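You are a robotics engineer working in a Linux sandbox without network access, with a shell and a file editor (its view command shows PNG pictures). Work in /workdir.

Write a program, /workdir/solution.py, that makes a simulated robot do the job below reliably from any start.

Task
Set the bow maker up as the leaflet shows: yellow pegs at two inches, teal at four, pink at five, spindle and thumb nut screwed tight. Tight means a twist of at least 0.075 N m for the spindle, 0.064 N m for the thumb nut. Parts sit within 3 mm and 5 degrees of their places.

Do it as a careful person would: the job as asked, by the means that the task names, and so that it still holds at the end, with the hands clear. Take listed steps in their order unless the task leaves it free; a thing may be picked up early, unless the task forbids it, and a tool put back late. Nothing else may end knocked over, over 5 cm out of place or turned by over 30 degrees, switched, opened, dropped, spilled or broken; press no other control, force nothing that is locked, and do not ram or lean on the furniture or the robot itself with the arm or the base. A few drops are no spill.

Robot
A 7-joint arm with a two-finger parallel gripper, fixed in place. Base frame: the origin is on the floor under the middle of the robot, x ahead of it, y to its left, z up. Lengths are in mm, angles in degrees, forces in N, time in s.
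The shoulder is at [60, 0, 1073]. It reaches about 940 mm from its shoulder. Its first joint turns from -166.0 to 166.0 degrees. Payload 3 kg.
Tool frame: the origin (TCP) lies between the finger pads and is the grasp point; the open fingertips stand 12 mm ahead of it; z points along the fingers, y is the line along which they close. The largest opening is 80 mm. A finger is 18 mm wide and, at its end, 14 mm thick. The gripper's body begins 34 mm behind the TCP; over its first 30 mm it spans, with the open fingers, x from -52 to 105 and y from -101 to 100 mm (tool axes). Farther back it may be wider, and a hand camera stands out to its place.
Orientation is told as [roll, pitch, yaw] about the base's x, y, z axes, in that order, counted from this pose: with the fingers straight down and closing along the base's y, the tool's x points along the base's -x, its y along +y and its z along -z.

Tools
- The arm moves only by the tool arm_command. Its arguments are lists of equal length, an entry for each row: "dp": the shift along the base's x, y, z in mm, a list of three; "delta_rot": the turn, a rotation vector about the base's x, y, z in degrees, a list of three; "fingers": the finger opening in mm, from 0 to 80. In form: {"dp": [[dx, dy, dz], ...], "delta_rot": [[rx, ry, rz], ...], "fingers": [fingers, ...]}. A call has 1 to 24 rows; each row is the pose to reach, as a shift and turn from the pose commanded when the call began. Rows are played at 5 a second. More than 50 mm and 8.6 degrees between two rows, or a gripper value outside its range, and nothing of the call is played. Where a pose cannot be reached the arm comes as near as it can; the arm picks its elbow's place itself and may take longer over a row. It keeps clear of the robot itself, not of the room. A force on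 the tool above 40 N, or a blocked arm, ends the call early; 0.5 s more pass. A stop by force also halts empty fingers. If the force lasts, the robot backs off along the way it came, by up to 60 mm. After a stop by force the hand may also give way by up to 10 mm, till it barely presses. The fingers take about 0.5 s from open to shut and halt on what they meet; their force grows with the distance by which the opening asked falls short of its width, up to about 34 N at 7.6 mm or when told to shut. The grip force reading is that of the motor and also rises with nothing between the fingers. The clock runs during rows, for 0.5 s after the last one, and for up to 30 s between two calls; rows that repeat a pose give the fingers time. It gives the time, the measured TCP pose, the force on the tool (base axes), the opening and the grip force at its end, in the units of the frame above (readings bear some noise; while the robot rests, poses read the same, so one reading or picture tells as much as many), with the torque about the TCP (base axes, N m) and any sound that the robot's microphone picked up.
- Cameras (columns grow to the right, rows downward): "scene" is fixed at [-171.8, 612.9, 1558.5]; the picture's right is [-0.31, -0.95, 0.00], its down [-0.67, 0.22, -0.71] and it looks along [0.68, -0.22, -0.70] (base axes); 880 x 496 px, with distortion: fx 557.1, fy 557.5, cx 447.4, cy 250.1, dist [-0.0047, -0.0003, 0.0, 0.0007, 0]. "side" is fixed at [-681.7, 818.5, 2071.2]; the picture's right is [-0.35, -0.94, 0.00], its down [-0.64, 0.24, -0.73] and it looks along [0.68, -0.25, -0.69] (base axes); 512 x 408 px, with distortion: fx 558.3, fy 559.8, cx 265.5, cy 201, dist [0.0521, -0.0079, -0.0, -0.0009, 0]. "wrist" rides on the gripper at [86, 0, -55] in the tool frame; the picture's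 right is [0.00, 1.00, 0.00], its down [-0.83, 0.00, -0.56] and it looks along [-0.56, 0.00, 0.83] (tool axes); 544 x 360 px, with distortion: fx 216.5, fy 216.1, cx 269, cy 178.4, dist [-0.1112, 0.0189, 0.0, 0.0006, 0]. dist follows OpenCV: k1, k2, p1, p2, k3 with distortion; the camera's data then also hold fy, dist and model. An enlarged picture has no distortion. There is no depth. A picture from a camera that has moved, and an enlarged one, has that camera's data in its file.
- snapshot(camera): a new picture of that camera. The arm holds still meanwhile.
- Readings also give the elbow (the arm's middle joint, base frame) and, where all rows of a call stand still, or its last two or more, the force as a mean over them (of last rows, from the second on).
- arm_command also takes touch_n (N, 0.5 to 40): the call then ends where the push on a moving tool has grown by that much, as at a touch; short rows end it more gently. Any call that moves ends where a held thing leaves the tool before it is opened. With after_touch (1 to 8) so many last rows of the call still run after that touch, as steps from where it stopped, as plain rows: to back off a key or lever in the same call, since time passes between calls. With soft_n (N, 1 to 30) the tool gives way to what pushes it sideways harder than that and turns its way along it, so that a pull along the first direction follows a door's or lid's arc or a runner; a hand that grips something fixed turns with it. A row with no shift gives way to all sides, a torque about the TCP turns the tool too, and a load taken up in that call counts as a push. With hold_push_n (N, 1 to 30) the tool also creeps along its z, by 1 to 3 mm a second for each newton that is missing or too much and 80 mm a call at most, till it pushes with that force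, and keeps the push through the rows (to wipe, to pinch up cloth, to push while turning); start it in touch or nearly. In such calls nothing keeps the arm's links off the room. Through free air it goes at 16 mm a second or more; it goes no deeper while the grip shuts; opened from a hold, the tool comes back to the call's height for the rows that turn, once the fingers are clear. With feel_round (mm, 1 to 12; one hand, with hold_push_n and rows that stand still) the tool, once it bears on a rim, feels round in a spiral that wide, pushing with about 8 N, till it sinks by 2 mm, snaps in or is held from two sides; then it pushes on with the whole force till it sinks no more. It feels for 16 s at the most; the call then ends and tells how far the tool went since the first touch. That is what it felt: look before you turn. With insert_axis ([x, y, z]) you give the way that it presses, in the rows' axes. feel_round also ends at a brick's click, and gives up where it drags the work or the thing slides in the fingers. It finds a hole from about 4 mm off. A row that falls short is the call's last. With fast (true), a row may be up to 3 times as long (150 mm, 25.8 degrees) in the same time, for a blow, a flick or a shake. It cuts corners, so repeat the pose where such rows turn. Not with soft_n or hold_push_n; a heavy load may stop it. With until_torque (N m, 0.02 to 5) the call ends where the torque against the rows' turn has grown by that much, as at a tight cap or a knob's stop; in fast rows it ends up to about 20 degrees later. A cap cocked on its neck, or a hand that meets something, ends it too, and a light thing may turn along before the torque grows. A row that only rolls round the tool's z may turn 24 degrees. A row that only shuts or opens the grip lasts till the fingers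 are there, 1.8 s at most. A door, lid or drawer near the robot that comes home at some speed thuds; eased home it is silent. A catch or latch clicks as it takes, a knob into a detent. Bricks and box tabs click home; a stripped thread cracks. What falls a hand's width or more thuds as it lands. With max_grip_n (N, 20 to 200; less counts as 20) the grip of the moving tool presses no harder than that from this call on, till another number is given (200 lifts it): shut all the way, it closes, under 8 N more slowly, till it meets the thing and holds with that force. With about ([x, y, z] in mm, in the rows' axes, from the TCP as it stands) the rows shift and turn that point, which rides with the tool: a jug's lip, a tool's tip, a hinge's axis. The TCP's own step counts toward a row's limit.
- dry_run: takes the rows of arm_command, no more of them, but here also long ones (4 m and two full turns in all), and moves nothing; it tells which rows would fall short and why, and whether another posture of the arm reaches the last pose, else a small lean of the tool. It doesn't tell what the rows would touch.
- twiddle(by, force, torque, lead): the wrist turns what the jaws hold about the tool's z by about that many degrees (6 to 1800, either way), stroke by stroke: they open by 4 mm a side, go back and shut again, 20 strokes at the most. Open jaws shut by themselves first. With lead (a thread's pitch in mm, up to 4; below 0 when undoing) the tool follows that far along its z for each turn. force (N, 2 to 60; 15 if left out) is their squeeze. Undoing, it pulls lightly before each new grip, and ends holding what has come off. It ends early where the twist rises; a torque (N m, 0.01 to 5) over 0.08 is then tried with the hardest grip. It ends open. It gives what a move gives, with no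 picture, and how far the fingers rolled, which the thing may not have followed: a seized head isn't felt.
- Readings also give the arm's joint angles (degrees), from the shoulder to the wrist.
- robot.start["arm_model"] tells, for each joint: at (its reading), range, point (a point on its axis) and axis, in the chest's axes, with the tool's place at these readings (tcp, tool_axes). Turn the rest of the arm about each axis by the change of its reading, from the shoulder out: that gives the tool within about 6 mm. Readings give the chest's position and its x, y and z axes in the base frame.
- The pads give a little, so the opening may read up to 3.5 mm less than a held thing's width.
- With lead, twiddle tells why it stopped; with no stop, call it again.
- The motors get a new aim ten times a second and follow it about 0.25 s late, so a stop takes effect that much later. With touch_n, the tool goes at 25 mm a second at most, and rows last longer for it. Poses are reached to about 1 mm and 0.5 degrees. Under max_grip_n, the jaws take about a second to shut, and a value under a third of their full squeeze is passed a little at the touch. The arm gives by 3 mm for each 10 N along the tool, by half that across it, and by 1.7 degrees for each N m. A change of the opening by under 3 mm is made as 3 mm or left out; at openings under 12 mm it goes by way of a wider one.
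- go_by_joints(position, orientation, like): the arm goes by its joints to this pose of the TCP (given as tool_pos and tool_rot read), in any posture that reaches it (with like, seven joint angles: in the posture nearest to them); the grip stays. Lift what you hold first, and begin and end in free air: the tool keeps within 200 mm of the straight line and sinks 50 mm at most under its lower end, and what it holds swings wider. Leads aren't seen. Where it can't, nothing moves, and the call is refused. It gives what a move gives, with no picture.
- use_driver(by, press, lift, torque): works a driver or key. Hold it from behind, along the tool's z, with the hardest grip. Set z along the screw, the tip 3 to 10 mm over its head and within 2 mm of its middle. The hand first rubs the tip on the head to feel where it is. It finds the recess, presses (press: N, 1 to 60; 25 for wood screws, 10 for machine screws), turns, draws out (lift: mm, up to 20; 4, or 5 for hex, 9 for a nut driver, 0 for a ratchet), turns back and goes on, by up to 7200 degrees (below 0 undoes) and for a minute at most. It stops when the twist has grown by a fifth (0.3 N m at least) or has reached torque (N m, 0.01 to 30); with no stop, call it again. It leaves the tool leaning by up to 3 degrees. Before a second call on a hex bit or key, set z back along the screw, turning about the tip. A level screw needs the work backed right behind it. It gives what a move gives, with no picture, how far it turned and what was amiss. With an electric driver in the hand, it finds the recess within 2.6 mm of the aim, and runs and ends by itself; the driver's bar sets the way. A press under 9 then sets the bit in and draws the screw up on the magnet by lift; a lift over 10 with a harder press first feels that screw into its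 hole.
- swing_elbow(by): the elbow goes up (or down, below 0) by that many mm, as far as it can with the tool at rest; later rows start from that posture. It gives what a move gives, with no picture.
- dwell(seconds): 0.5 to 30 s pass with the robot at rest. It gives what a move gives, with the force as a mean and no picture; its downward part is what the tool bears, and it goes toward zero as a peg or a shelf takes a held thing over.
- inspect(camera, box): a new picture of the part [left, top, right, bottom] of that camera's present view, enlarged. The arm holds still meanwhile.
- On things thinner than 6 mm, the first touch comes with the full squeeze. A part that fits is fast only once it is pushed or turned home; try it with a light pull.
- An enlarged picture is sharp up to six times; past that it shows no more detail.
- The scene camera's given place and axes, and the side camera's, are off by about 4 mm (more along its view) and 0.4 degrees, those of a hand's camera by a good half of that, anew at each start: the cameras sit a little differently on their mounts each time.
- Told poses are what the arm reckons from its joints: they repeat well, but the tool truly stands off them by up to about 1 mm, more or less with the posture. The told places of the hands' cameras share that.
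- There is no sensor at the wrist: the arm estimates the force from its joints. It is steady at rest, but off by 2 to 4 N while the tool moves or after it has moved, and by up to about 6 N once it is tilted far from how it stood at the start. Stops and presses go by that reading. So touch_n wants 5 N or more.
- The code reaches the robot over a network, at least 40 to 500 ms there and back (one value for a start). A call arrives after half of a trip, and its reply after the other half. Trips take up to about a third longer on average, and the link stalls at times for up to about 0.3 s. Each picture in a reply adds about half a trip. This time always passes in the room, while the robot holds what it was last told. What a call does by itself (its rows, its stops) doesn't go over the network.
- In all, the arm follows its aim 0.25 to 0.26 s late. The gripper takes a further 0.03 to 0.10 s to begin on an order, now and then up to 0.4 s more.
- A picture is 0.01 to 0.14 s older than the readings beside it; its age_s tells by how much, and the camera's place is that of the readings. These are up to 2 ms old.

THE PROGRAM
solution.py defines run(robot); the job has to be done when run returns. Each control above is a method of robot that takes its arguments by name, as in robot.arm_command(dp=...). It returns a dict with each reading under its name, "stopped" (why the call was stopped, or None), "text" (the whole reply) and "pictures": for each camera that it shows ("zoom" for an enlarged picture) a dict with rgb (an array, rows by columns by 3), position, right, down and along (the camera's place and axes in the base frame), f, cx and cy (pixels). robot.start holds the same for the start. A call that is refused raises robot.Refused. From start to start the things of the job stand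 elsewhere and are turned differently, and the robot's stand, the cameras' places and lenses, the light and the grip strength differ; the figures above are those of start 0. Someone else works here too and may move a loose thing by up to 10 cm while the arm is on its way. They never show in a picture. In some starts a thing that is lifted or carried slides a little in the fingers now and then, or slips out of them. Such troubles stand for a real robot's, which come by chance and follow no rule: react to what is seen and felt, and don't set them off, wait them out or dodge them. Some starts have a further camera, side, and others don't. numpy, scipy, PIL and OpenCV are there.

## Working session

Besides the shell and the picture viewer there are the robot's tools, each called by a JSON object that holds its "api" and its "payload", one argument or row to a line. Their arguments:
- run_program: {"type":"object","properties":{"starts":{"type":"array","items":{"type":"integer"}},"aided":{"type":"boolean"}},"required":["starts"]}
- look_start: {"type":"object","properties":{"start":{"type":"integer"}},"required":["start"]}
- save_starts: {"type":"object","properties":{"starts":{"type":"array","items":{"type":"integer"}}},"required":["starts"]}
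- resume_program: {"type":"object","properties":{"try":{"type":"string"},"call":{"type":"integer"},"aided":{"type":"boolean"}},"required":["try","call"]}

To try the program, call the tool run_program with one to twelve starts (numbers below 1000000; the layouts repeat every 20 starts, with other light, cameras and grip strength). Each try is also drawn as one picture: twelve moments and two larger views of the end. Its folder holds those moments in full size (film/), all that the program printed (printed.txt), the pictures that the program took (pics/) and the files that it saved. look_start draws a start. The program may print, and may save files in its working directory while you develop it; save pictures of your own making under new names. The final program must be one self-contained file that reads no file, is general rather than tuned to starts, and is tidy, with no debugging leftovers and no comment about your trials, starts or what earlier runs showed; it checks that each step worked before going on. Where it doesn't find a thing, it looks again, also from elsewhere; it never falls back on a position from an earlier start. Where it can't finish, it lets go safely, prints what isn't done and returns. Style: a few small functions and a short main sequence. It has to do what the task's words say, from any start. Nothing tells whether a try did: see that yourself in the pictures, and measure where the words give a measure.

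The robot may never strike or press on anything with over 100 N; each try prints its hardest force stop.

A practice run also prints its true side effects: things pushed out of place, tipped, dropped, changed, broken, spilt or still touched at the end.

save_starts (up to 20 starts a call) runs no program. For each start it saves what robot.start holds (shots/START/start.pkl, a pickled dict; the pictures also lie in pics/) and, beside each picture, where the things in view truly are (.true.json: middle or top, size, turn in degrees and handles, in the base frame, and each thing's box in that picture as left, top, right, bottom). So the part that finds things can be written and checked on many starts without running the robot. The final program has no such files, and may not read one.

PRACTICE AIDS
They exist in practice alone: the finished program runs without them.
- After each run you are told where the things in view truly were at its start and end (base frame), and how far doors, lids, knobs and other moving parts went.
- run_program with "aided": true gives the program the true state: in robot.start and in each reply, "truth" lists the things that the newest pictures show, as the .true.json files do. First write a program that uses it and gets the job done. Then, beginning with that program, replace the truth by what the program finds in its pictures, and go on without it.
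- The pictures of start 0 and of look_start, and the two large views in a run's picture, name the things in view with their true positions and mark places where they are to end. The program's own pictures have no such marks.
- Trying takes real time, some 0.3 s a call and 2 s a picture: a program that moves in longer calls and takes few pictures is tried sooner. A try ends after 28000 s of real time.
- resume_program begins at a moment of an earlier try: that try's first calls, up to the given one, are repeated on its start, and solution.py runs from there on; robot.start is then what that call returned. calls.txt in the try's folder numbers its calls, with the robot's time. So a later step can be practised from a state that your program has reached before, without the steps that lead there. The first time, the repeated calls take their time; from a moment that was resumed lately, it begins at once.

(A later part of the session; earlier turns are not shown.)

```bash
cd /workdir && cat src/40_edges.py src/45_colour.py src/50_arm.py src/55_cell.py
```

```text
# ---------------------------------------------------------------- fitting a shape to the edges in pictures

def outline_in(view, thing, others):
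    """The points of the thing's edges that the view shows, with the directions along them and outward."""
    eye = apply(inverse(thing.frame), view.eye)
    solids = [solid for solid in thing.solids if solid.colour]
    points, along = zip(*(solid.edges(np.clip(solid.half.max() / 20, 1.2, 6), eye) for solid in solids))
    outward = [(each - solid.middle) / np.maximum(solid.half, 1) for each, solid in zip(points, solids)]
    points, along, outward = (np.vstack(each) @ thing.frame[:3, :3].T for each in (points, along, outward))
    points += thing.place
    seen = view.contains(view.project(points), 4) & ~view.hidden(points, [thing, *others])
    return points[seen], along[seen], outward[seen]


class Trace:
    """The visible outline of a thing in a view, and the edges of the picture that lie near each of its points."""

    def __init__(self, view, thing, others, reach):
        self.points, along, outward = outline_in(view, thing, [view.hand, *others])
        self.across = unit(np.cross(along, self.points - view.eye))
        self.across *= np.where((self.across * outward).sum(-1, keepdims=True) < 0, -1, 1)
        self.offsets = self.strengths = np.zeros((0, 5))
        self.pixel = 1 / view.scale(self.points)
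        if len(self.points):
            self.find_edges(view, along, reach)

    def find_edges(self, view, along, reach):
        step = max(np.median(self.pixel) / 2, 0.07)
        offsets = step * np.arange(-int(reach / step) - 4, int(reach / step) + 5)
        lines = self.points[:, None] + offsets[:, None] * self.across[:, None]
        colours = np.mean([sample(view.rgb, view.project(lines + shift * max(0.3, 1.5 * step) * along[:, None]))
                           for shift in range(-2, 3)], axis=0)
        change = length(gaussian_filter1d(colours, 2.0, axis=1, order=1, mode="nearest") @ CONTRAST.T)
        before, here, after = change[:, :-2], change[:, 1:-1], change[:, 2:]
        contrast = here / (colours[:, 1:-1].mean(-1) + 25) * ((here > before) & (here >= after))
        exact = offsets[1:-1] + step * (after - before) / np.maximum(2 * (2 * here - before - after), 1e-6)
        best = np.argsort(-contrast, axis=1)[:, :5]
        self.offsets = np.take_along_axis(exact, best, 1)
        self.strengths = 1 - np.exp(-(np.take_along_axis(contrast, best, 1) / 0.025) ** 2)

    def slopes(self, frame):
        """How far each point moves across its edge for a shift along, or a turn about, the axes of a frame."""
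        moments = np.cross(self.points - frame[:3, 3], self.across)
        return np.hstack([self.across @ frame[:3, :3], np.radians(moments @ frame[:3, :3])])


CONTRAST = np.array([[0.33, 0.33, 0.33], [1.8, -1.8, 0], [0.6, 0.6, -1.2]])
OUTLINE_DOUBT = 0.12


def align(traces, slopes, doubt, blur):
    """The change, of about the size of the doubt, that lays the outlines on the edges, and the share that then fits."""
    offsets, strengths, pixel = (np.concatenate([getattr(trace, name) for trace in traces])
                                 for name in ("offsets", "strengths", "pixel"))
    if len(offsets) < 12:
        return 0 * doubt, 0.0
    slopes = np.insert(np.vstack(slopes) * doubt, 0, OUTLINE_DOUBT, axis=1)

    def matches(change, width):
        return strengths * np.exp(-0.5 * ((offsets - (slopes @ change)[:, None]) / np.maximum(width, 0.6 * pixel)[:, None]) ** 2)

    trials = np.random.default_rng(0).normal(size=(400, len(doubt) + 1)) * np.linspace(0, 1.2, 400)[:, None] ** 0.5
    change = max(trials, key=lambda trial: matches(trial, blur).max(1).mean() - 0.003 * trial @ trial)
    for width in np.geomspace(1.5 * blur, blur / 2, 12):
        match = matches(change, width)
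        weights, aims = match.max(1) / np.maximum(width, 0.6 * pixel) ** 2, offsets[np.arange(len(match)), match.argmax(1)]
        weighted = slopes.T * weights * 20 / len(match)
        change = np.linalg.solve(weighted @ slopes + np.eye(len(change)), weighted @ aims)
    return change[1:] * doubt, matches(change, blur).max(1).mean()


def fit(thing, views, others, doubt, pivot=None):
    """The thing's pose by the views, and how well it fits. The doubt is that of its shift and turn at the pivot."""
    doubt = np.array(doubt, float)
    pivot = pose(thing.place) if pivot is None else pivot
    for blur, share in ((max(doubt[:3].max() / 3, 0.5), 1.0), (0.4, 0.4)):
        traces = [Trace(view, thing, others, 7 * blur) for view in views]
        change, quality = align(traces, [trace.slopes(pivot) for trace in traces], share * doubt, blur)
        thing = thing.at(pivot @ pose(change[:3], change[3:]) @ inverse(pivot) @ thing.frame)
    return thing.frame, quality


def sweep(thing, view, spread, pivot, count=12000):
    """Out of many poses round the thing's own, those whose outlines run most along edges of the picture."""
    changes = np.random.default_rng(0).uniform(-1, 1, (count, 6)) * np.linspace(0.3, 2.6, count)[:, None] * spread
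    moves = np.tile(np.eye(4), (count, 1, 1))
    moves[:, :3, 3], moves[:, :3, :3] = changes[:, :3], Rotation.from_rotvec(changes[:, 3:], degrees=True).as_matrix()
    moves = pivot @ moves @ inverse(pivot)
    points, along, _ = outline_in(view, thing, [])
    some = np.linspace(0, len(points) - 1, 90).astype(int)
    pixels, ahead = (view.project(each[some] @ moves[:, :3, :3].transpose(0, 2, 1) + moves[:, None, :3, 3])
                     for each in (points, points + along))
    normals = unit(ahead - pixels) @ [1j, -1]
    edges = sample(edge_field(view, view.scale(thing.place)), pixels) @ [1, 1j] * view.contains(pixels)
    frames = moves[np.argsort(-(edges / normals ** 2).real.mean(-1))] @ thing.frame
    return distinct(frames, 4)


def edge_field(view, scale):
    """At each pixel, the direction across the edges within a millimetre or so, with its angle doubled."""
    smooth = cv2.GaussianBlur(view.rgb, (0, 0), max(1, 0.3 * scale))
    down, right = np.gradient(smooth @ CONTRAST.T, axis=(0, 1)) / (smooth.mean(-1, keepdims=True) + 25) * scale
    field = ((right + 1j * down) ** 2).sum(-1)
    field /= abs(field) + 0.1 ** 2
    return cv2.GaussianBlur(np.dstack([field.real, field.imag]).astype(np.float32), (0, 0), 0.7 * scale)
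# ---------------------------------------------------------------- finding a shape by its colours
# A tint is log(red / green), log(blue / green) and log(brightness), each less that of the table top.

TINTS = {"table": [((0.005, 0.005, 0), (0.055, 0.075, 0.9))],
         "print": [((0.12, 0.09, 0.1), (0.06, 0.08, 0.7)), ((0.22, -0.1, -0.3), (0.13, 0.25, 0.6))],
         "wood": [((0.27, -0.13, 0.05), (0.07, 0.09, 0.6))],
         "cork": [((0.29, -0.04, 0.1), (0.09, 0.08, 0.45))],
         "white": [((0.12, 0.1, 0.3), (0.07, 0.08, 0.6)), ((0.18, 0.02, 0.05), (0.06, 0.08, 0.5))],
         "glare": [((0, 0.17, 0.55), (0.13, 0.1, 0.45))],
         "ribbon": [((0.7, 0.32, -0.4), (0.45, 0.22, 0.6))],
         "steel": [((0.12, 0.08, -0.1), (0.085, 0.1, 0.6))],
         "brown": [((0.37, -0.08, -0.55), (0.1, 0.13, 0.45)), ((0.27, 0.05, -0.1), (0.09, 0.08, 0.35))],
         "dowel": [((0.37, -0.2, -0.95), (0.14, 0.13, 0.45))],
         "brass": [((0.31, -0.6, -0.3), (0.16, 0.3, 0.8))],
         "yellow": [((0.33, -1.1, -0.3), (0.1, 0.55, 0.7))],
         "teal": [((-0.6, 0.11, -0.5), (0.47, 0.13, 0.6))],
         "pink": [((0.59, 0.3, 0), (0.14, 0.2, 0.5))]}


def tint_of(rgb):
    shade = np.log(rgb + 10)
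    return np.stack([shade[..., 0] - shade[..., 1], shade[..., 2] - shade[..., 1], shade.mean(-1)], axis=-1)


def likeness(tints, colour):
    """How much tints look like a colour, from 0 to 1; not a number where there is no colour to go by."""
    if not colour:
        return np.full(tints.shape[:-1], np.nan)
    gaps = np.min([(((tints - mean) / span) ** 2).sum(-1) for name in colour.split() for mean, span in TINTS[name]], 0)
    return 1 / (1 + gaps ** 2)


class Evidence:
    """Where a view shows a colour that the things already known don't account for."""

    def __init__(self, view, table_tint, known):
        self.view = view
        tints = tint_of(cv2.GaussianBlur(view.rgb, (0, 0), 0.8)) - table_tint
        self.likeness = functools.cache(functools.partial(likeness, tints))
        self.rays = view.rays(grid(*(np.arange(0.0, size) for size in view.size))[..., :2].copy())
        self.depth = np.full(tints.shape[:2], 1e4)
        self.expected = likeness(tints, "")
        for thing in (view.hand, *known):
            self.account_for(thing)

    def render(self, thing):
        """The box round the thing, and in it its depth and how much the picture looks like it."""
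        corners = np.vstack([solid.middle + solid.half * CORNERS for solid in thing.body])
        pixels = np.clip(self.view.project(apply(thing.frame, corners)), 2, self.view.size).astype(int)
        (left, top), (right, bottom) = pixels.min(0) - 2, pixels.max(0) + 3
        box = np.s_[top:bottom, left:right]
        depths = thing.entries(self.view.eye, self.rays[box])
        looks = np.array([self.likeness(solid.colour)[box] for solid in thing.body])
        return box, depths.min(0), np.take_along_axis(looks, depths.argmin(0)[None], 0)[0]

    def account_for(self, thing):
        box, depth, looks = self.render(thing)
        nearer = depth < self.depth[box]
        self.depth[box][nearer], self.expected[box][nearer] = depth[nearer], np.maximum(looks[nearer], 0.3)

    def gain(self, thing):
        """How many more pixels the thing accounts for than it contradicts, and how many it covers."""
        box, depth, looks = self.render(thing)
        support = (looks - self.expected[box])[depth < self.depth[box]]
        return np.array([np.nansum(support), np.isfinite(support).sum()])

    def support(self, points, colour):
        """The weighted support for each row of points being of that colour, and the weight."""
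        pixels = self.view.project(points)
        column, row = np.moveaxis(np.clip(pixels + 0.5, 0, self.view.size - 1).astype(int), -1, 0)
        support = self.likeness(colour)[row, column] - self.expected[row, column]
        in_sight = self.view.contains(pixels) & (length(points - self.view.eye) < self.depth[row, column] + 2)
        weights = self.view.scale(points) * (in_sight & np.isfinite(support))
        return np.array([np.nansum(support * weights, -1), weights.sum(-1)])


def gain(thing, evidence):
    return sum(each.gain(thing) for each in evidence)


def presence(thing, evidence):
    """How well the views bear out that the thing is there, from -1 to 1."""
    explained, covered = gain(thing, evidence)
    return explained / (covered + 20)


def likely_poses(thing, rest, floor, evidence):
    """A rough search for the thing, resting in this way on any point of the floor."""
    core, size = thing.body[0], max(solid.half.max() for solid in thing.body)
    probes = (floor + rest[:3, 3])[:, None] + 0.6 * core.half[:2].min() * circle(4)
    support, weight = sum(each.support(probes, core.colour) for each in evidence)
    seeds = floor[np.argsort(-support / (weight + 1))[:int(100 + size ** 2 / 3)]][::1 + int(size / 30) ** 2]
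    turns = [0] if tilt_of(rest) < 1 and core.round else range(0, 360, 12)
    frames = np.array([pose(seed, turn * Z) @ rest for seed in seeds for turn in turns])
    if thing.faces_robot:
        frames = frames[(frames[:, :3, 1] * unit(frames[:, :3, 3] * [1, 1, 0])).sum(-1) > 0.3]
    areas = np.array([solid.half.prod() ** (2 / 3) for solid in thing.body])
    support, weight = sum(each.support(solid.filling(count) @ frames[:, :3, :3].transpose(0, 2, 1)
                                       + frames[:, None, :3, 3], solid.colour) for each in evidence
                          for solid, count in zip(thing.body, 1 + (50 * areas / areas.sum()).astype(int)))
    return distinct(frames[np.argsort(-support / (weight + 8))], 20)


def search(thing, floor, evidence):
    """For each way that the thing can rest, the pose in which it accounts for most of what the views show."""
    thing = replace(thing, solids=[solid for solid in (*thing.body, *thing.load) if solid.colour])
    for rest in thing.rests:
        rough = itertools.islice(likely_poses(thing, rest, floor, evidence), 3)
        found = [climb(thing.at(frame), evidence) for frame in rough]
        if found:
            yield max(found, key=lambda each: gain(each, evidence)[0] * abs(presence(each, evidence))).frame


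def climb(thing, evidence):
    size = max(solid.half.max() for solid in thing.body)
    stride, best = 2 + size / 10, gain(thing, evidence)[0]
    while stride > 0.9:
        before = best
        for x, y, turn in stride * np.vstack([np.eye(3), -np.eye(3)]):
            moved = thing.at(placed(spin(np.degrees(turn / size) * Z) @ thing.frame, thing.place + [x, y, 0]))
            explained = gain(moved, evidence)[0]
            if explained > best + 0.1:
                thing, best = moved, explained
        if best == before:
            stride /= 2
    return thing
# ---------------------------------------------------------------- the arm

UPPER_ARM, FOREARM = 327.0, 393.0
MID_ROLL = 45.0     # the tool's yaw, counted from its bearing, with the last joint in the middle of its range


def bearing(tool):
    return heading(tool[:3, 3] - 207 * tool[:3, 2] - SHOULDER)


def lean_and_roll(tool):
    """The turn that tilts the tool from upright, and about how far its last joint is from the middle."""
    lean = turn_between(-Z, tool[:3, 2])
    return lean, wrap(heading(-(spin(-lean) @ tool)[:3, 0]) - bearing(tool) - MID_ROLL)


def upright(place, roll=0.0):
    return pose(place, (heading(place - SHOULDER) + MID_ROLL + roll) * Z) @ DOWN


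def stretch(tool):
    return length(apply(tool, wrist_of(tool)) - SHOULDER)


def wrist_bend(tool):
    """About how far the fingers point below the line of the forearm. Near zero, the wrist may flip over."""
    reach, span = unit(apply(tool, wrist_of(tool)) - SHOULDER), stretch(tool)
    forearm = np.arcsin(-reach[2]) + np.arccos((span ** 2 + FOREARM ** 2 - UPPER_ARM ** 2) / (2 * span * FOREARM))
    return np.degrees(np.arctan2(-tool[2, 2], tool[:2, 2] @ unit(reach[:2])) - forearm) - 12


def pressing(tool, force):
    """Where to aim so as to press down at this pose: under load the arm gives way upward and outward."""
    outward = unit((tool[:3, 3] - SHOULDER) * [1, 1, 0])
    return pose(-(3 + 0.7 * force) * Z - 0.2 * max(0, force - 9) * outward) @ tool


def between(start, end, step=40.0, turn=7.5):
    """Poses on the straight way from one to another, turning the way that the last joint allows."""
    (lean, roll), (end_lean, end_roll) = lean_and_roll(start), lean_and_roll(end)
    yaw = end_roll - roll + wrap(bearing(end) - bearing(start))
    yaw = wrap(yaw) if abs(yaw) > 335 else yaw
    shift = end[:3, 3] - start[:3, 3]
    count = 1 + int(max(length(shift) / step, (abs(yaw) + length(end_lean - lean)) / turn))
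    return [placed(spin(lean + share * (end_lean - lean)) @ spin(share * yaw * Z) @ spin(-lean) @ start,
                   start[:3, 3] + share * shift) for share in np.arange(1, count + 1) / count]


class Arm:
    def __init__(self, robot):
        self.robot, self.opening, self.is_shut = robot, OPEN, False
        self.held = self.grip = None    # the part in the fingers, and the tool's pose in that part's axes
        self.note(robot.start)

    def note(self, reply):
        turn = Rotation.from_euler("xyz", reply["tool_rot"], degrees=True).as_rotvec(degrees=True)
        self.tool = pose(reply["tool_pos"], turn) @ DOWN
        self.width, self.joints = reply["gripper_width"], reply["joint angles"]
        if self.held:
            self.held.frame = self.tool @ inverse(self.grip)
            if self.width < 2:
                lost, self.held = self.held, None
                lost.frame = None
                raise Failure(f"the {lost.name} slipped out of the fingers")
        return reply["stopped"]

    def rows(self, path):
        turns = [0 * Z]
        for tool in path:
            turn = turn_of(tool @ inverse(self.tool))
            turns.append(min(turn, turn - 360 * unit(turn), key=lambda each: length(each - turns[-1])))
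        return dict(dp=[(tool[:3, 3] - self.tool[:3, 3]).tolist() for tool in path],
                    delta_rot=[turn.tolist() for turn in turns[1:]],
                    fingers=[0.0 if self.is_shut else float(self.opening)] * len(path))

    def follow(self, path, **options):
        """Go through these poses, and tell why that stopped early, if it did."""
        for first in range(0, len(path), 22):
            stopped = self.note(self.robot.arm_command(**self.rows(path[first:first + 22]), **options))
            if stopped:
                return stopped

    def move(self, goal, step=40.0):
        stopped = self.follow(between(self.tool, goal, step) + [goal])
        if not stopped and gap(self.tool, goal) > 2.5:
            stopped = self.follow(between(self.tool, goal, step) + [goal])
        if stopped or gap(self.tool, goal) > 7:
            raise Failure(f"the arm stopped short: {stopped or 'out of reach'}")

    def feel(self, goal, force=8.0, step=4.0):
        """Go slowly, and tell whether something was in the way."""
        return bool(self.follow(between(self.tool, goal, step), touch_n=force))

    def can_follow(self, stops):
        path = [tool for leg in zip([self.tool, *stops], stops) for tool in between(*leg, step=500, turn=60)]
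        return not self.robot.dry_run(**self.rows(path[:24])).get("would fall short")

    def straighten(self, goal):
        """Go to a pose in free air, with the elbow up and the wrist the usual way round."""
        angles = Rotation.from_matrix((goal @ DOWN)[:3, :3]).as_euler("xyz", degrees=True)
        self.note(self.robot.go_by_joints(position=goal[:3, 3].tolist(), orientation=angles.tolist(),
                                          like=[float(bearing(goal)), -20, 0, 135, 0, 65, 0]))

    def back_off(self, distance):
        self.move(self.tool @ pose(-distance * Z), step=20)

    def open(self, opening):
        self.held, self.opening, self.is_shut = None, min(opening, OPEN), False
        self.follow([self.tool])

    def shut(self, force):
        self.is_shut = True
        self.follow([self.tool] * 2, max_grip_n=force)
# ---------------------------------------------------------------- what is known of the workplace

class Cell:
    def __init__(self, robot):
        self.robot, self.arm = robot, Arm(robot)
        self.mount, self.lens, self.table_tint = CAMERA, None, None
        self.board, self.table, self.walls = Thing("board", BOARD), Thing("table", []), Thing("walls", [], margin=10)
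        self.parts, self.mishaps = parts_in_order(), []     # mishaps: the tool's poses where something failed
        self.loose = {thing.name: thing for thing in surroundings() + sorted(
            self.parts, key=lambda part: (not part.homes, -sum(solid.half.prod() for solid in part.body)))}

    def things(self, *but):
        """All things whose places are known."""
        return [thing for thing in (self.board, self.table, self.walls, *self.loose.values())
                if thing.frame is not None and thing not in but]

    def homes(self, thing):
        """The poses in which it can stand in a hole or on a post."""
        bases = {base.name: base.frame for base in self.things()}
        return [bases[name] @ home for name, home in thing.homes if name in bases]

    def seat(self, part):
        return self.board.frame @ pose(part.seat)

    def view(self, points=None):
        """A picture by the hand's camera, enlarged round these points if any are given."""
        camera, fingers = self.arm.tool @ self.mount, hand(self.arm.tool, self.arm.width)
        if points is None or self.lens is None:
            picture = self.lens = self.robot.snapshot(camera="wrist")["pictures"]["wrist"]
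        if points is not None:
            box = View(self.lens, camera).box_round(points)
            picture = self.robot.inspect(camera="wrist", box=box)["pictures"]["zoom"]
        return View(picture, camera, fingers)

    def close_up(self, thing, border=10.0):
        return self.view(thing.outline()[::3, None] + border * CORNERS)


# ---------------------------------------------------------------- keeping clear of things

class Room:
    """The obstacles, ready for asking how far something stays from them."""

    def __init__(self, things):
        self.things = things
        self.broad = [thing for thing in things if thing.body[0].half[:2].max() > 15]
        outlines = [thing.outline() for thing in things]
        self.points = np.vstack(outlines)
        self.margins = np.repeat([thing.margin for thing in things], [len(outline) for outline in outlines])

    def clearance(self, mover):
        outline = mover.outline()
        near = ((self.points > outline.min(0) - 30) & (self.points < outline.max(0) + 30)).all(-1)
        return min((mover.distance(self.points[near]) - self.margins[near]).min(initial=20),
                   *(thing.distance(outline).min() - thing.margin for thing in self.broad))

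    def hides(self, eye, point):
        return any(thing.entries(eye, point - eye).min() < 0.97 for thing in self.things)


def travel(cell, goal):
    """Take the hand, with what it holds, to a pose by the lowest way that is clear."""
    arm, room = cell.arm, Room(cell.things(cell.arm.held))

    def clearance(tool):
        under_way = min(gap(tool, arm.tool), gap(tool, goal))
        movers = [hand(tool, arm.width if arm.held else arm.opening)]
        if arm.held:
            movers += [arm.held.at(raised(tool, -sag) @ inverse(arm.grip)) for sag in (0, min(under_way / 2, 18))]
        return min(map(room.clearance, movers)) + max(0, 10 - under_way / 5)

    best, route = min(0, clearance(arm.tool)) - 0.5, None
    for stops in routes(cell, arm.tool, goal):
        least = min(clearance(tool) for leg in zip([arm.tool, *stops], stops) for tool in between(*leg, step=15))
        if least > best and arm.can_follow(stops):
            best, route = least, stops
        if best > 8:
            break
    if route is None:
        raise Failure("there is no clear way for the hand")
    for stop in route:
        arm.move(stop)


def routes(cell, start, goal):
    """Ever higher ways between two poses: straight across, or round by the front of the board."""
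    ends = apply(inverse(cell.board.frame), [start[:3, 3], goal[:3, 3]])
    front = apply(cell.board.frame, [np.clip(ends[:, 0].mean(), -200, 100), -70, 0])
    for lift in (0, 20, 40, 60, 85, 110, 140, 180, 230, 300):
        height = min(start[2, 3], goal[2, 3]) + lift
        up, over = (raised(tool, max(0, height - tool[2, 3])) for tool in (start, goal))
        detour = [placed(tool, [*front[:2], height]) for tool in (start, goal)]
        for stops in ([up, over], [up, *detour, over])[:1 + (lift > 100)]:
            yield [stop for stop in stops if min(gap(stop, start), gap(stop, goal)) > 1] + [goal]
```

```bash
cd /workdir && cat src/60_survey.py src/70_plan.py
```

```text
# ---------------------------------------------------------------- finding the board

TABLE_HEIGHTS = (740, 700, 780, 820, 660, 860, 900)


def spot_board(view, height):
    """How well the board's pattern of dark marks shows at this height, and in which pose."""
    step = 3.0
    plane = grid(np.arange(-900, 1100, step), np.arange(-1000, 1000, step), height)
    pixels = view.project(plane)
    shade = np.log(sample(view.rgb[..., 0], pixels) + 8)
    spots = np.minimum(cv2.morphologyEx(shade, cv2.MORPH_BLACKHAT, np.ones((7, 7))), 0.6) * view.contains(pixels)
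    marks = np.array([*PEG_HOLES, *np.add(PEG_HOLES, (0, -35)), *DOWEL_HOLES, *np.add(SLOT, [(0, -6), (0, 6)]), INSERT])
    patch, best = grid(*[np.arange(-86, 87) * step] * 2), (0, None)
    for yaw in range(0, 360, 3):
        local = apply(spin(-yaw * Z), patch)
        inside = BOARD[0].distance(local) <= 0
        marked = np.zeros(inside.shape)
        marked[inside] = length(local[inside][:, None, :2] - marks).min(-1) < 6.5
        kernel = marked / marked.sum() - 1.5 * inside / inside.sum()
        _, score, _, (column, row) = cv2.minMaxLoc(cv2.filter2D(spots, -1, kernel))
        if score > best[0]:
            best = score, pose(plane[row, column], yaw * Z)
    return best


def overviews(cell):
    """Pictures of the room: by the fixed cameras, then by the hand's camera from several sides."""
    for camera in ("scene", "side"):
        with contextlib.suppress(cell.robot.Refused):
            yield View(cell.robot.snapshot(camera=camera)["pictures"][camera])
    for angle in (60, 20, -20, -60):
        cell.arm.move(upright(SHOULDER + apply(spin(angle * Z), [420, 0, 30]), -MID_ROLL))
        yield cell.view()


def over_board(cell, x, y, z):
    """The upright pose, within reach, nearest to this place in the board's axes."""
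    offset = apply(cell.board.frame, [x, y, z]) - SHOULDER
    offset[:2] = unit(offset[:2]) * np.clip(length(offset[:2]), 340, 740)
    return placed(cell.board.frame @ spin(90 * Z) @ DOWN, SHOULDER + offset)


def find_board(cell):
    for view in overviews(cell):
        for height in TABLE_HEIGHTS:
            score, cell.board.frame = spot_board(view, height + BOARD_HEIGHT)
            if score > 0.19:
                cell.arm.follow(between(cell.arm.tool, over_board(cell, -50, -60, 240)))
                near = cell.view()
                for doubt in ([12, 12, 6, 0, 0, 1.5], [4, 4, 4, 0, 0, 1]):
                    cell.board.frame, quality = fit(cell.board, [near], [], doubt)
                if quality > 0.5:
                    return
    raise Failure("the board was not found")


def calibrate(cell):
    """Work out the board's pose, and how the camera sits on the hand, from several views of the board."""
    views = []
    for x, yaw, pitch, roll in ((20, 0, 0, -20), (0, -75, 0, 0), (-30, 0, -25, 0), (-60, 75, 0, 0),
                                (-90, 0, 0, 20), (-170, 0, 0, 0)):
        aim = cell.board.frame @ pose((x, -25, 0))
        tool = aim @ spin((90 + yaw) * Z) @ DOWN @ spin(pitch * Y + roll * X) @ pose(-160 * Z)
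        if cell.arm.can_follow([tool]):
            cell.arm.move(tool)
            views.append(cell.view(apply(aim, 100 * circle(12))))
    doubt = np.array([3, 3, 3, 0, 0, 0.5, 3, 3, 4, 0.4, 0.4, 0.4])
    for blur, share in ((1.5, 1), (0.7, 0.5), (0.4, 0.5), (0.4, 0.5)):
        for view in views:
            view.frame = view.hand.frame @ cell.mount
        traces = [Trace(view, cell.board, [], 7 * blur) for view in views]
        slopes = [np.hstack([trace.slopes(cell.board.frame), -trace.slopes(view.frame)])
                  for trace, view in zip(traces, views)]
        change, quality = align(traces, slopes, share * doubt, blur)
        cell.board.frame = cell.board.frame @ pose(change[:3], change[3:6])
        cell.mount = cell.mount @ pose(change[6:9], change[9:])
    if quality < 0.45:
        raise Failure("the views of the board don't agree")


# ---------------------------------------------------------------- finding the loose things

LOOKOUTS = ([(-340, -100, 240), (-120, -120, 240), (90, -120, 240), (290, -100, 240)],
            [(300, 10, 190), (100, 30, 190), (-110, 30, 190), (-330, 10, 190)],
            [(-400, -220, 260), (-150, -240, 260), (100, -240, 260), (350, -220, 260)])


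def measure_table(cell, views):
    """Take the table's colour from beside the board, and its extent from where that colour shows."""
    local = grid(np.arange(-800, 800, 4.0), np.arange(-500, 500, 4.0), -BOARD_HEIGHT)
    points, beside = apply(cell.board.frame, local), abs(BOARD[0].distance(local) - 45) < 30
    tints = np.array([tint_of(sample(view.rgb, view.project(points))) for view in views])
    seen = np.array([view.contains(view.project(points)) & ~view.hidden(points, [view.hand]) for view in views])
    cell.table_tint = np.median(tints[seen & beside], axis=0)
    top = (seen & (likeness(tints - cell.table_tint, "table") > 0.6)).any(0)
    _, labels = cv2.connectedComponents(cv2.medianBlur(top.astype(np.uint8), 7))
    top = local[labels == 1 + np.bincount(labels[beside], minlength=2)[1:].argmax()]
    (left, front, _), (right, back, _) = top.min(0), top.max(0)
    cell.table.solids = [slab((left, right), (front, back), (-80, -BOARD_HEIGHT), "table")]
    cell.walls.solids = [slab(xs, ys, (-80, 800)) for xs, ys in (
        ((left, right), (back, back + 300)), ((left - 300, left), (front, back)), ((right, right + 300), (front, back)))]
    cell.table.frame = cell.walls.frame = cell.board.frame


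def floor_for(cell, thing):
    """Points on all the tops that the thing can have come to rest on."""
    bases = [cell.table]
    if isinstance(thing, Part):
        bases += [base for base in cell.things() if base.body[0].colour == "wood"]
    tops = [(base.frame, base.body[0].middle - base.body[0].half, base.body[0].middle + base.body[0].half)
            for base in bases]
    return np.vstack([apply(frame, grid(np.arange(low[0], high[0], 5), np.arange(low[1], high[1], 5), high[2]))
                      .reshape(-1, 3) for frame, low, high in tops])


def settle(cell, thing, guesses, evidence):
    """Put the thing at the best of these guesses, if the views bear one out."""
    views, best, thing.frame = [each.view for each in evidence], 0, None
    for guess in guesses:
        if presence(thing.at(guess), evidence) > -0.1:
            frame, quality = fit(thing.at(guess), views, cell.things(thing), [2, 2, 0, 0, 0, 2])
            support = presence(thing.at(frame), evidence)
            if quality > max(0.3, 0.5 - 1.5 * support) and (support + 0.2) * quality > best:
                best, thing.frame = (support + 0.2) * quality, frame
    if best:
        for each in evidence:
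            each.account_for(thing)
    return bool(best)


def take_stock(cell, views):
    """Check each loose thing against the views, and search for those that aren't where they were."""
    loose = [thing for thing in cell.loose.values() if not thing.fixed]
    evidence = [Evidence(view, cell.table_tint, cell.things(*loose)) for view in views]
    for thing in loose:
        if thing.frame is not None:
            settle(cell, thing, [thing.frame], evidence)
    for thing in loose:
        seats = [raised(cell.seat(thing), height) for height in (0, 10)] if thing in cell.parts else []
        if thing.frame is None and not settle(cell, thing, cell.homes(thing) + seats, evidence):
            room = Room(cell.things(cell.table, cell.walls))
            found = search(thing, floor_for(cell, thing), evidence)
            settle(cell, thing, (frame for frame in found if room.clearance(thing.at(frame)) > -9), evidence)


def survey(cell):
    """Look over the table, from more and more places, till every loose thing is found."""
    views = []
    for lookouts in LOOKOUTS:
        for lookout in lookouts:
            travel(cell, over_board(cell, *lookout))
            if cell.arm.opening < OPEN:
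                cell.arm.open(OPEN)
            views.append(cell.view())
        measure_table(cell, views)
        take_stock(cell, views)
        if all(thing.frame is not None for thing in cell.loose.values()):
            break


def anything_moved(cell):
    """Whether a picture from here contradicts the known place of a loose thing."""
    loose = [thing for thing in cell.things() if thing.name in cell.loose and not thing.fixed]
    evidence = Evidence(cell.view(), cell.table_tint, cell.things(*loose))
    for thing in sorted(loose, key=lambda each: -each.outline()[:, 2].max()):
        explained, covered = evidence.gain(thing)
        if explained < -0.25 * covered - 40:
            return True
        evidence.account_for(thing)
    return False
# ---------------------------------------------------------------- choosing how to take a part and where to put it

STANDOFF = 55.0     # from where the hand looks at a part before it takes it


@dataclass
class Plan:
    cost: float
    grip: np.ndarray        # the tool's pose in the part's axes
    width: float
    opening: float
    source: np.ndarray = None
    target: np.ndarray = None
    final: bool = False     # the target is the part's seat


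def is_lying(frame):
    return tilt_of(frame) > 45


def is_straight(grip):
    """Whether a part that is held so can be turned on its thread."""
    return tilt_of(grip) > 172


def grip_from_aside(hold, pitch, bite):
    """Fingers pitched from pointing along the part's axis, with their tips reaching past it by the bite."""
    reach = abs(spin(pitch * Y)[0, :3]) @ [9, 0, 12]
    return pose((np.sign(pitch) * (reach - bite), 0, hold), pitch * Y) @ DOWN


def grips(part, straight):
    """The ways to hold the part; with straight, only those along its axis."""
    holds = [(0.6 * rank, hold, part.width) for rank, hold in enumerate(part.holds)]
    if straight or not is_lying(part.frame):
        ways = [(cost + abs(pitch) / 10, pose(hold * Z, pitch * Y) @ DOWN, width) for cost, hold, width in holds
                for pitch in ((0,) if straight else (0, 15, -15, 30, -30, 45, -45))]
    else:
        collar = part.name == "spindle"
        bites = (12, 7, 4.7, 3.7) if part.body[0].round else (4.7, 1.7)
        ways = [(cost + 12 / bite, grip_from_aside(hold, side * pitch, bite), width)
                for cost, hold, width in holds + [(2, 0, 28 if collar else part.width)]
                for pitch in (48, 58, 75, 90, 115, 135) for side in (1, -1) for bite in bites]
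        ways += [(7 + abs(shift) / 4, pose((-19.4, shift, 0), 90 * Y) @ spin(side * Z), 12)
                 for side in (90, -90) for shift in (0, -5, 5) if collar]
    return [Plan(cost + extra, grip, width, width + play)
            for cost, grip, width in ways for extra, play in ((0, 10), (3, 6))]


def alike_poses(part, frame):
    """The poses in which the part is the same as in this one."""
    turns = range(0, 360, 15 if part.body[0].round else 180)
    flips = (0, 180) if is_lying(frame) and part.two_ended else (0,)
    return [frame @ spin(flip * X) @ spin(turn * Z) for flip in flips for turn in turns]


def stances(cell, room, part, plan, frames):
    """Those poses of the part in which the hand has room to hold it so, each with a cost."""
    result = []
    for extra, frame in frames:
        tool = frame @ plan.grip
        lean, roll = lean_and_roll(tool)
        if length(lean) > 62 or abs(roll) > 150 - length(lean) / 2 or stretch(tool) > 704:
            continue
        hands = [hand(tool @ pose(-back * Z), plan.opening) for back in (0, 25, STANDOFF)]
        if min(cell.table.distance(hands[0].outline()).min(), hands[0].distance(part.at(frame).outline()).min()) < 1.2:
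            continue
        clearance = room.clearance(hands[0])
        if clearance > 1.2 and min(map(room.clearance, hands[1:])) > 1.2:
            blind = room.hides((hands[1].frame @ cell.mount)[:3, 3], apply(frame, plan.grip[2, 3] / 2 * Z))
            strain = (length(lean) / 20 + abs(roll + MID_ROLL) / 200 + max(0, stretch(tool) - 680) / 10
                      + max(0, 15 - wrist_bend(tool)) * length(lean) / 300)
            mishaps = sum(gap(tool, other) < 80 for other in cell.mishaps)
            result.append((extra + strain + 0.7 * max(0, 7 - clearance) + 2 * blind + mishaps, roll, frame))
    return result


def plan_move(cell, part, targets, straight=False):
    """The best way to bring the part to one of these poses, the earlier ones first, or None."""
    arm, room, plans = cell.arm, Room(cell.things(part, cell.table)), []
    sources = [(0, frame) for frame in alike_poses(part, part.frame)]
    targets = [(0.3 * rank, frame) for rank, target in enumerate(targets) for frame in alike_poses(part, target)]
    ways = grips(part, straight)
    if arm.held:
        ways = [] if straight and not is_straight(arm.grip) else [Plan(0, arm.grip, arm.width, arm.opening)]
    for way in sorted(ways, key=lambda each: each.cost):
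        if len(plans) > 30 and plans[30].cost < way.cost:
            break
        starts = [(0, lean_and_roll(arm.tool)[1], part.frame)] if arm.held else stances(cell, room, part, way, sources)
        ends = stances(cell, room, part, way, targets) if starts else []
        plans += [replace(way, cost=way.cost + start[0] + end[0] + abs(start[1] - end[1]) / 200,
                          source=start[2], target=end[2]) for start in starts for end in ends]
        plans.sort(key=lambda each: each.cost)
    return first_in_reach(arm, plans)


def first_in_reach(arm, plans):
    while plans:
        take, leave = plans[0].source @ plans[0].grip, plans[0].target @ plans[0].grip
        fetch = [take] if arm.held else [take @ pose(-STANDOFF * Z), take, raised(take, 60)]
        if arm.can_follow([*fetch, raised(leave, 50), leave, leave @ pose(-STANDOFF * Z)]):
            return plans[0]
        if arm.can_follow(fetch):
            plans = [plan for plan in plans if gap(plan.target @ plan.grip, leave) > 30]
        else:
            plans = [plan for plan in plans if gap(plan.source @ plan.grip, take) > 30]


def free_spots(cell, part):
    """Clear places on the table, the nearest first, each with its x pointing at the robot."""
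    spots = apply(cell.board.frame, grid(np.arange(-420, 420, 20), np.arange(-200, -90, 15), -BOARD_HEIGHT)).reshape(-1, 3)
    room = np.min([thing.distance(spots + 5 * Z) for thing in cell.things(part, cell.table)], axis=0)
    overhang = cell.table.distance(spots[:, None] + 70 * circle(8)).max(1)
    chosen = []
    for spot in spots[np.argsort(length(spots - part.place) / 15 + np.maximum(85 - room, 0) + 2 * overhang)]:
        if all(length(spot - other) > 50 for other in chosen):
            chosen.append(spot)
    return [pose(spot, heading(SHOULDER - spot) * Z) for spot in chosen[:5]]


def stands(cell, part):
    """Free places where the part can be stood upright for a moment."""
    frames = [spot @ part.rests[0] for spot in free_spots(cell, part)] if part.is_ring else cell.homes(part)
    others = [other for other in cell.things(part) if isinstance(other, Part)]
    return [frame for frame in frames if (cell.arm.held or length(frame[:3, 3] - part.place) > 5)
            and all(other.distance(part.at(frame).outline()).min() > 8 for other in others)]


def beds(cell, part):
    """Free places where the part can be laid down so that a leaning hand can take it."""
    room, found = Room(cell.things(part, cell.table)), []
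    leaning = [Plan(0, grip_from_aside(part.holds[0], pitch, 1.7), part.width, part.width + 20) for pitch in (48, -48)]
    for rank, spot in enumerate(free_spots(cell, part)):
        for turn, way in itertools.product((30, -30, 60, -60, 90, -90, 125, -125), leaning):
            bed = spot @ spin(turn * Z) @ part.rests[-1]
            bed = pose((bed[:3, 3] - part.at(bed).outline().mean(0)) * [1, 1, 0]) @ bed
            if room.clearance(part.at(bed)) > 15:
                found += [(cost + 0.3 * rank, bed, bed @ way.grip)
                          for cost, _, _ in stances(cell, room, part, way, [(0, bed)])]
    in_reach = (bed for _, bed, tool in sorted(found, key=lambda each: each[0])
                if cell.arm.can_follow([tool @ pose(-(STANDOFF + 30) * Z), tool]))
    return list(itertools.islice(in_reach, 6))


def choose_move(cell, part, to_seat=True):
    """The next move of the part: to its seat if that can be done, or else to where it can be taken anew."""
    plan = to_seat and plan_move(cell, part, [raised(cell.seat(part), part.release)], straight=part.pitch > 0)
    if plan:
        return replace(plan, final=True)
    for stopovers in (stands, beds) if cell.arm.held or is_lying(part.frame) else (stands,):
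        plan = plan_move(cell, part, stopovers(cell, part))
        if plan:
            return plan
    raise Failure(f"there is no room to move the {part.name}")
```

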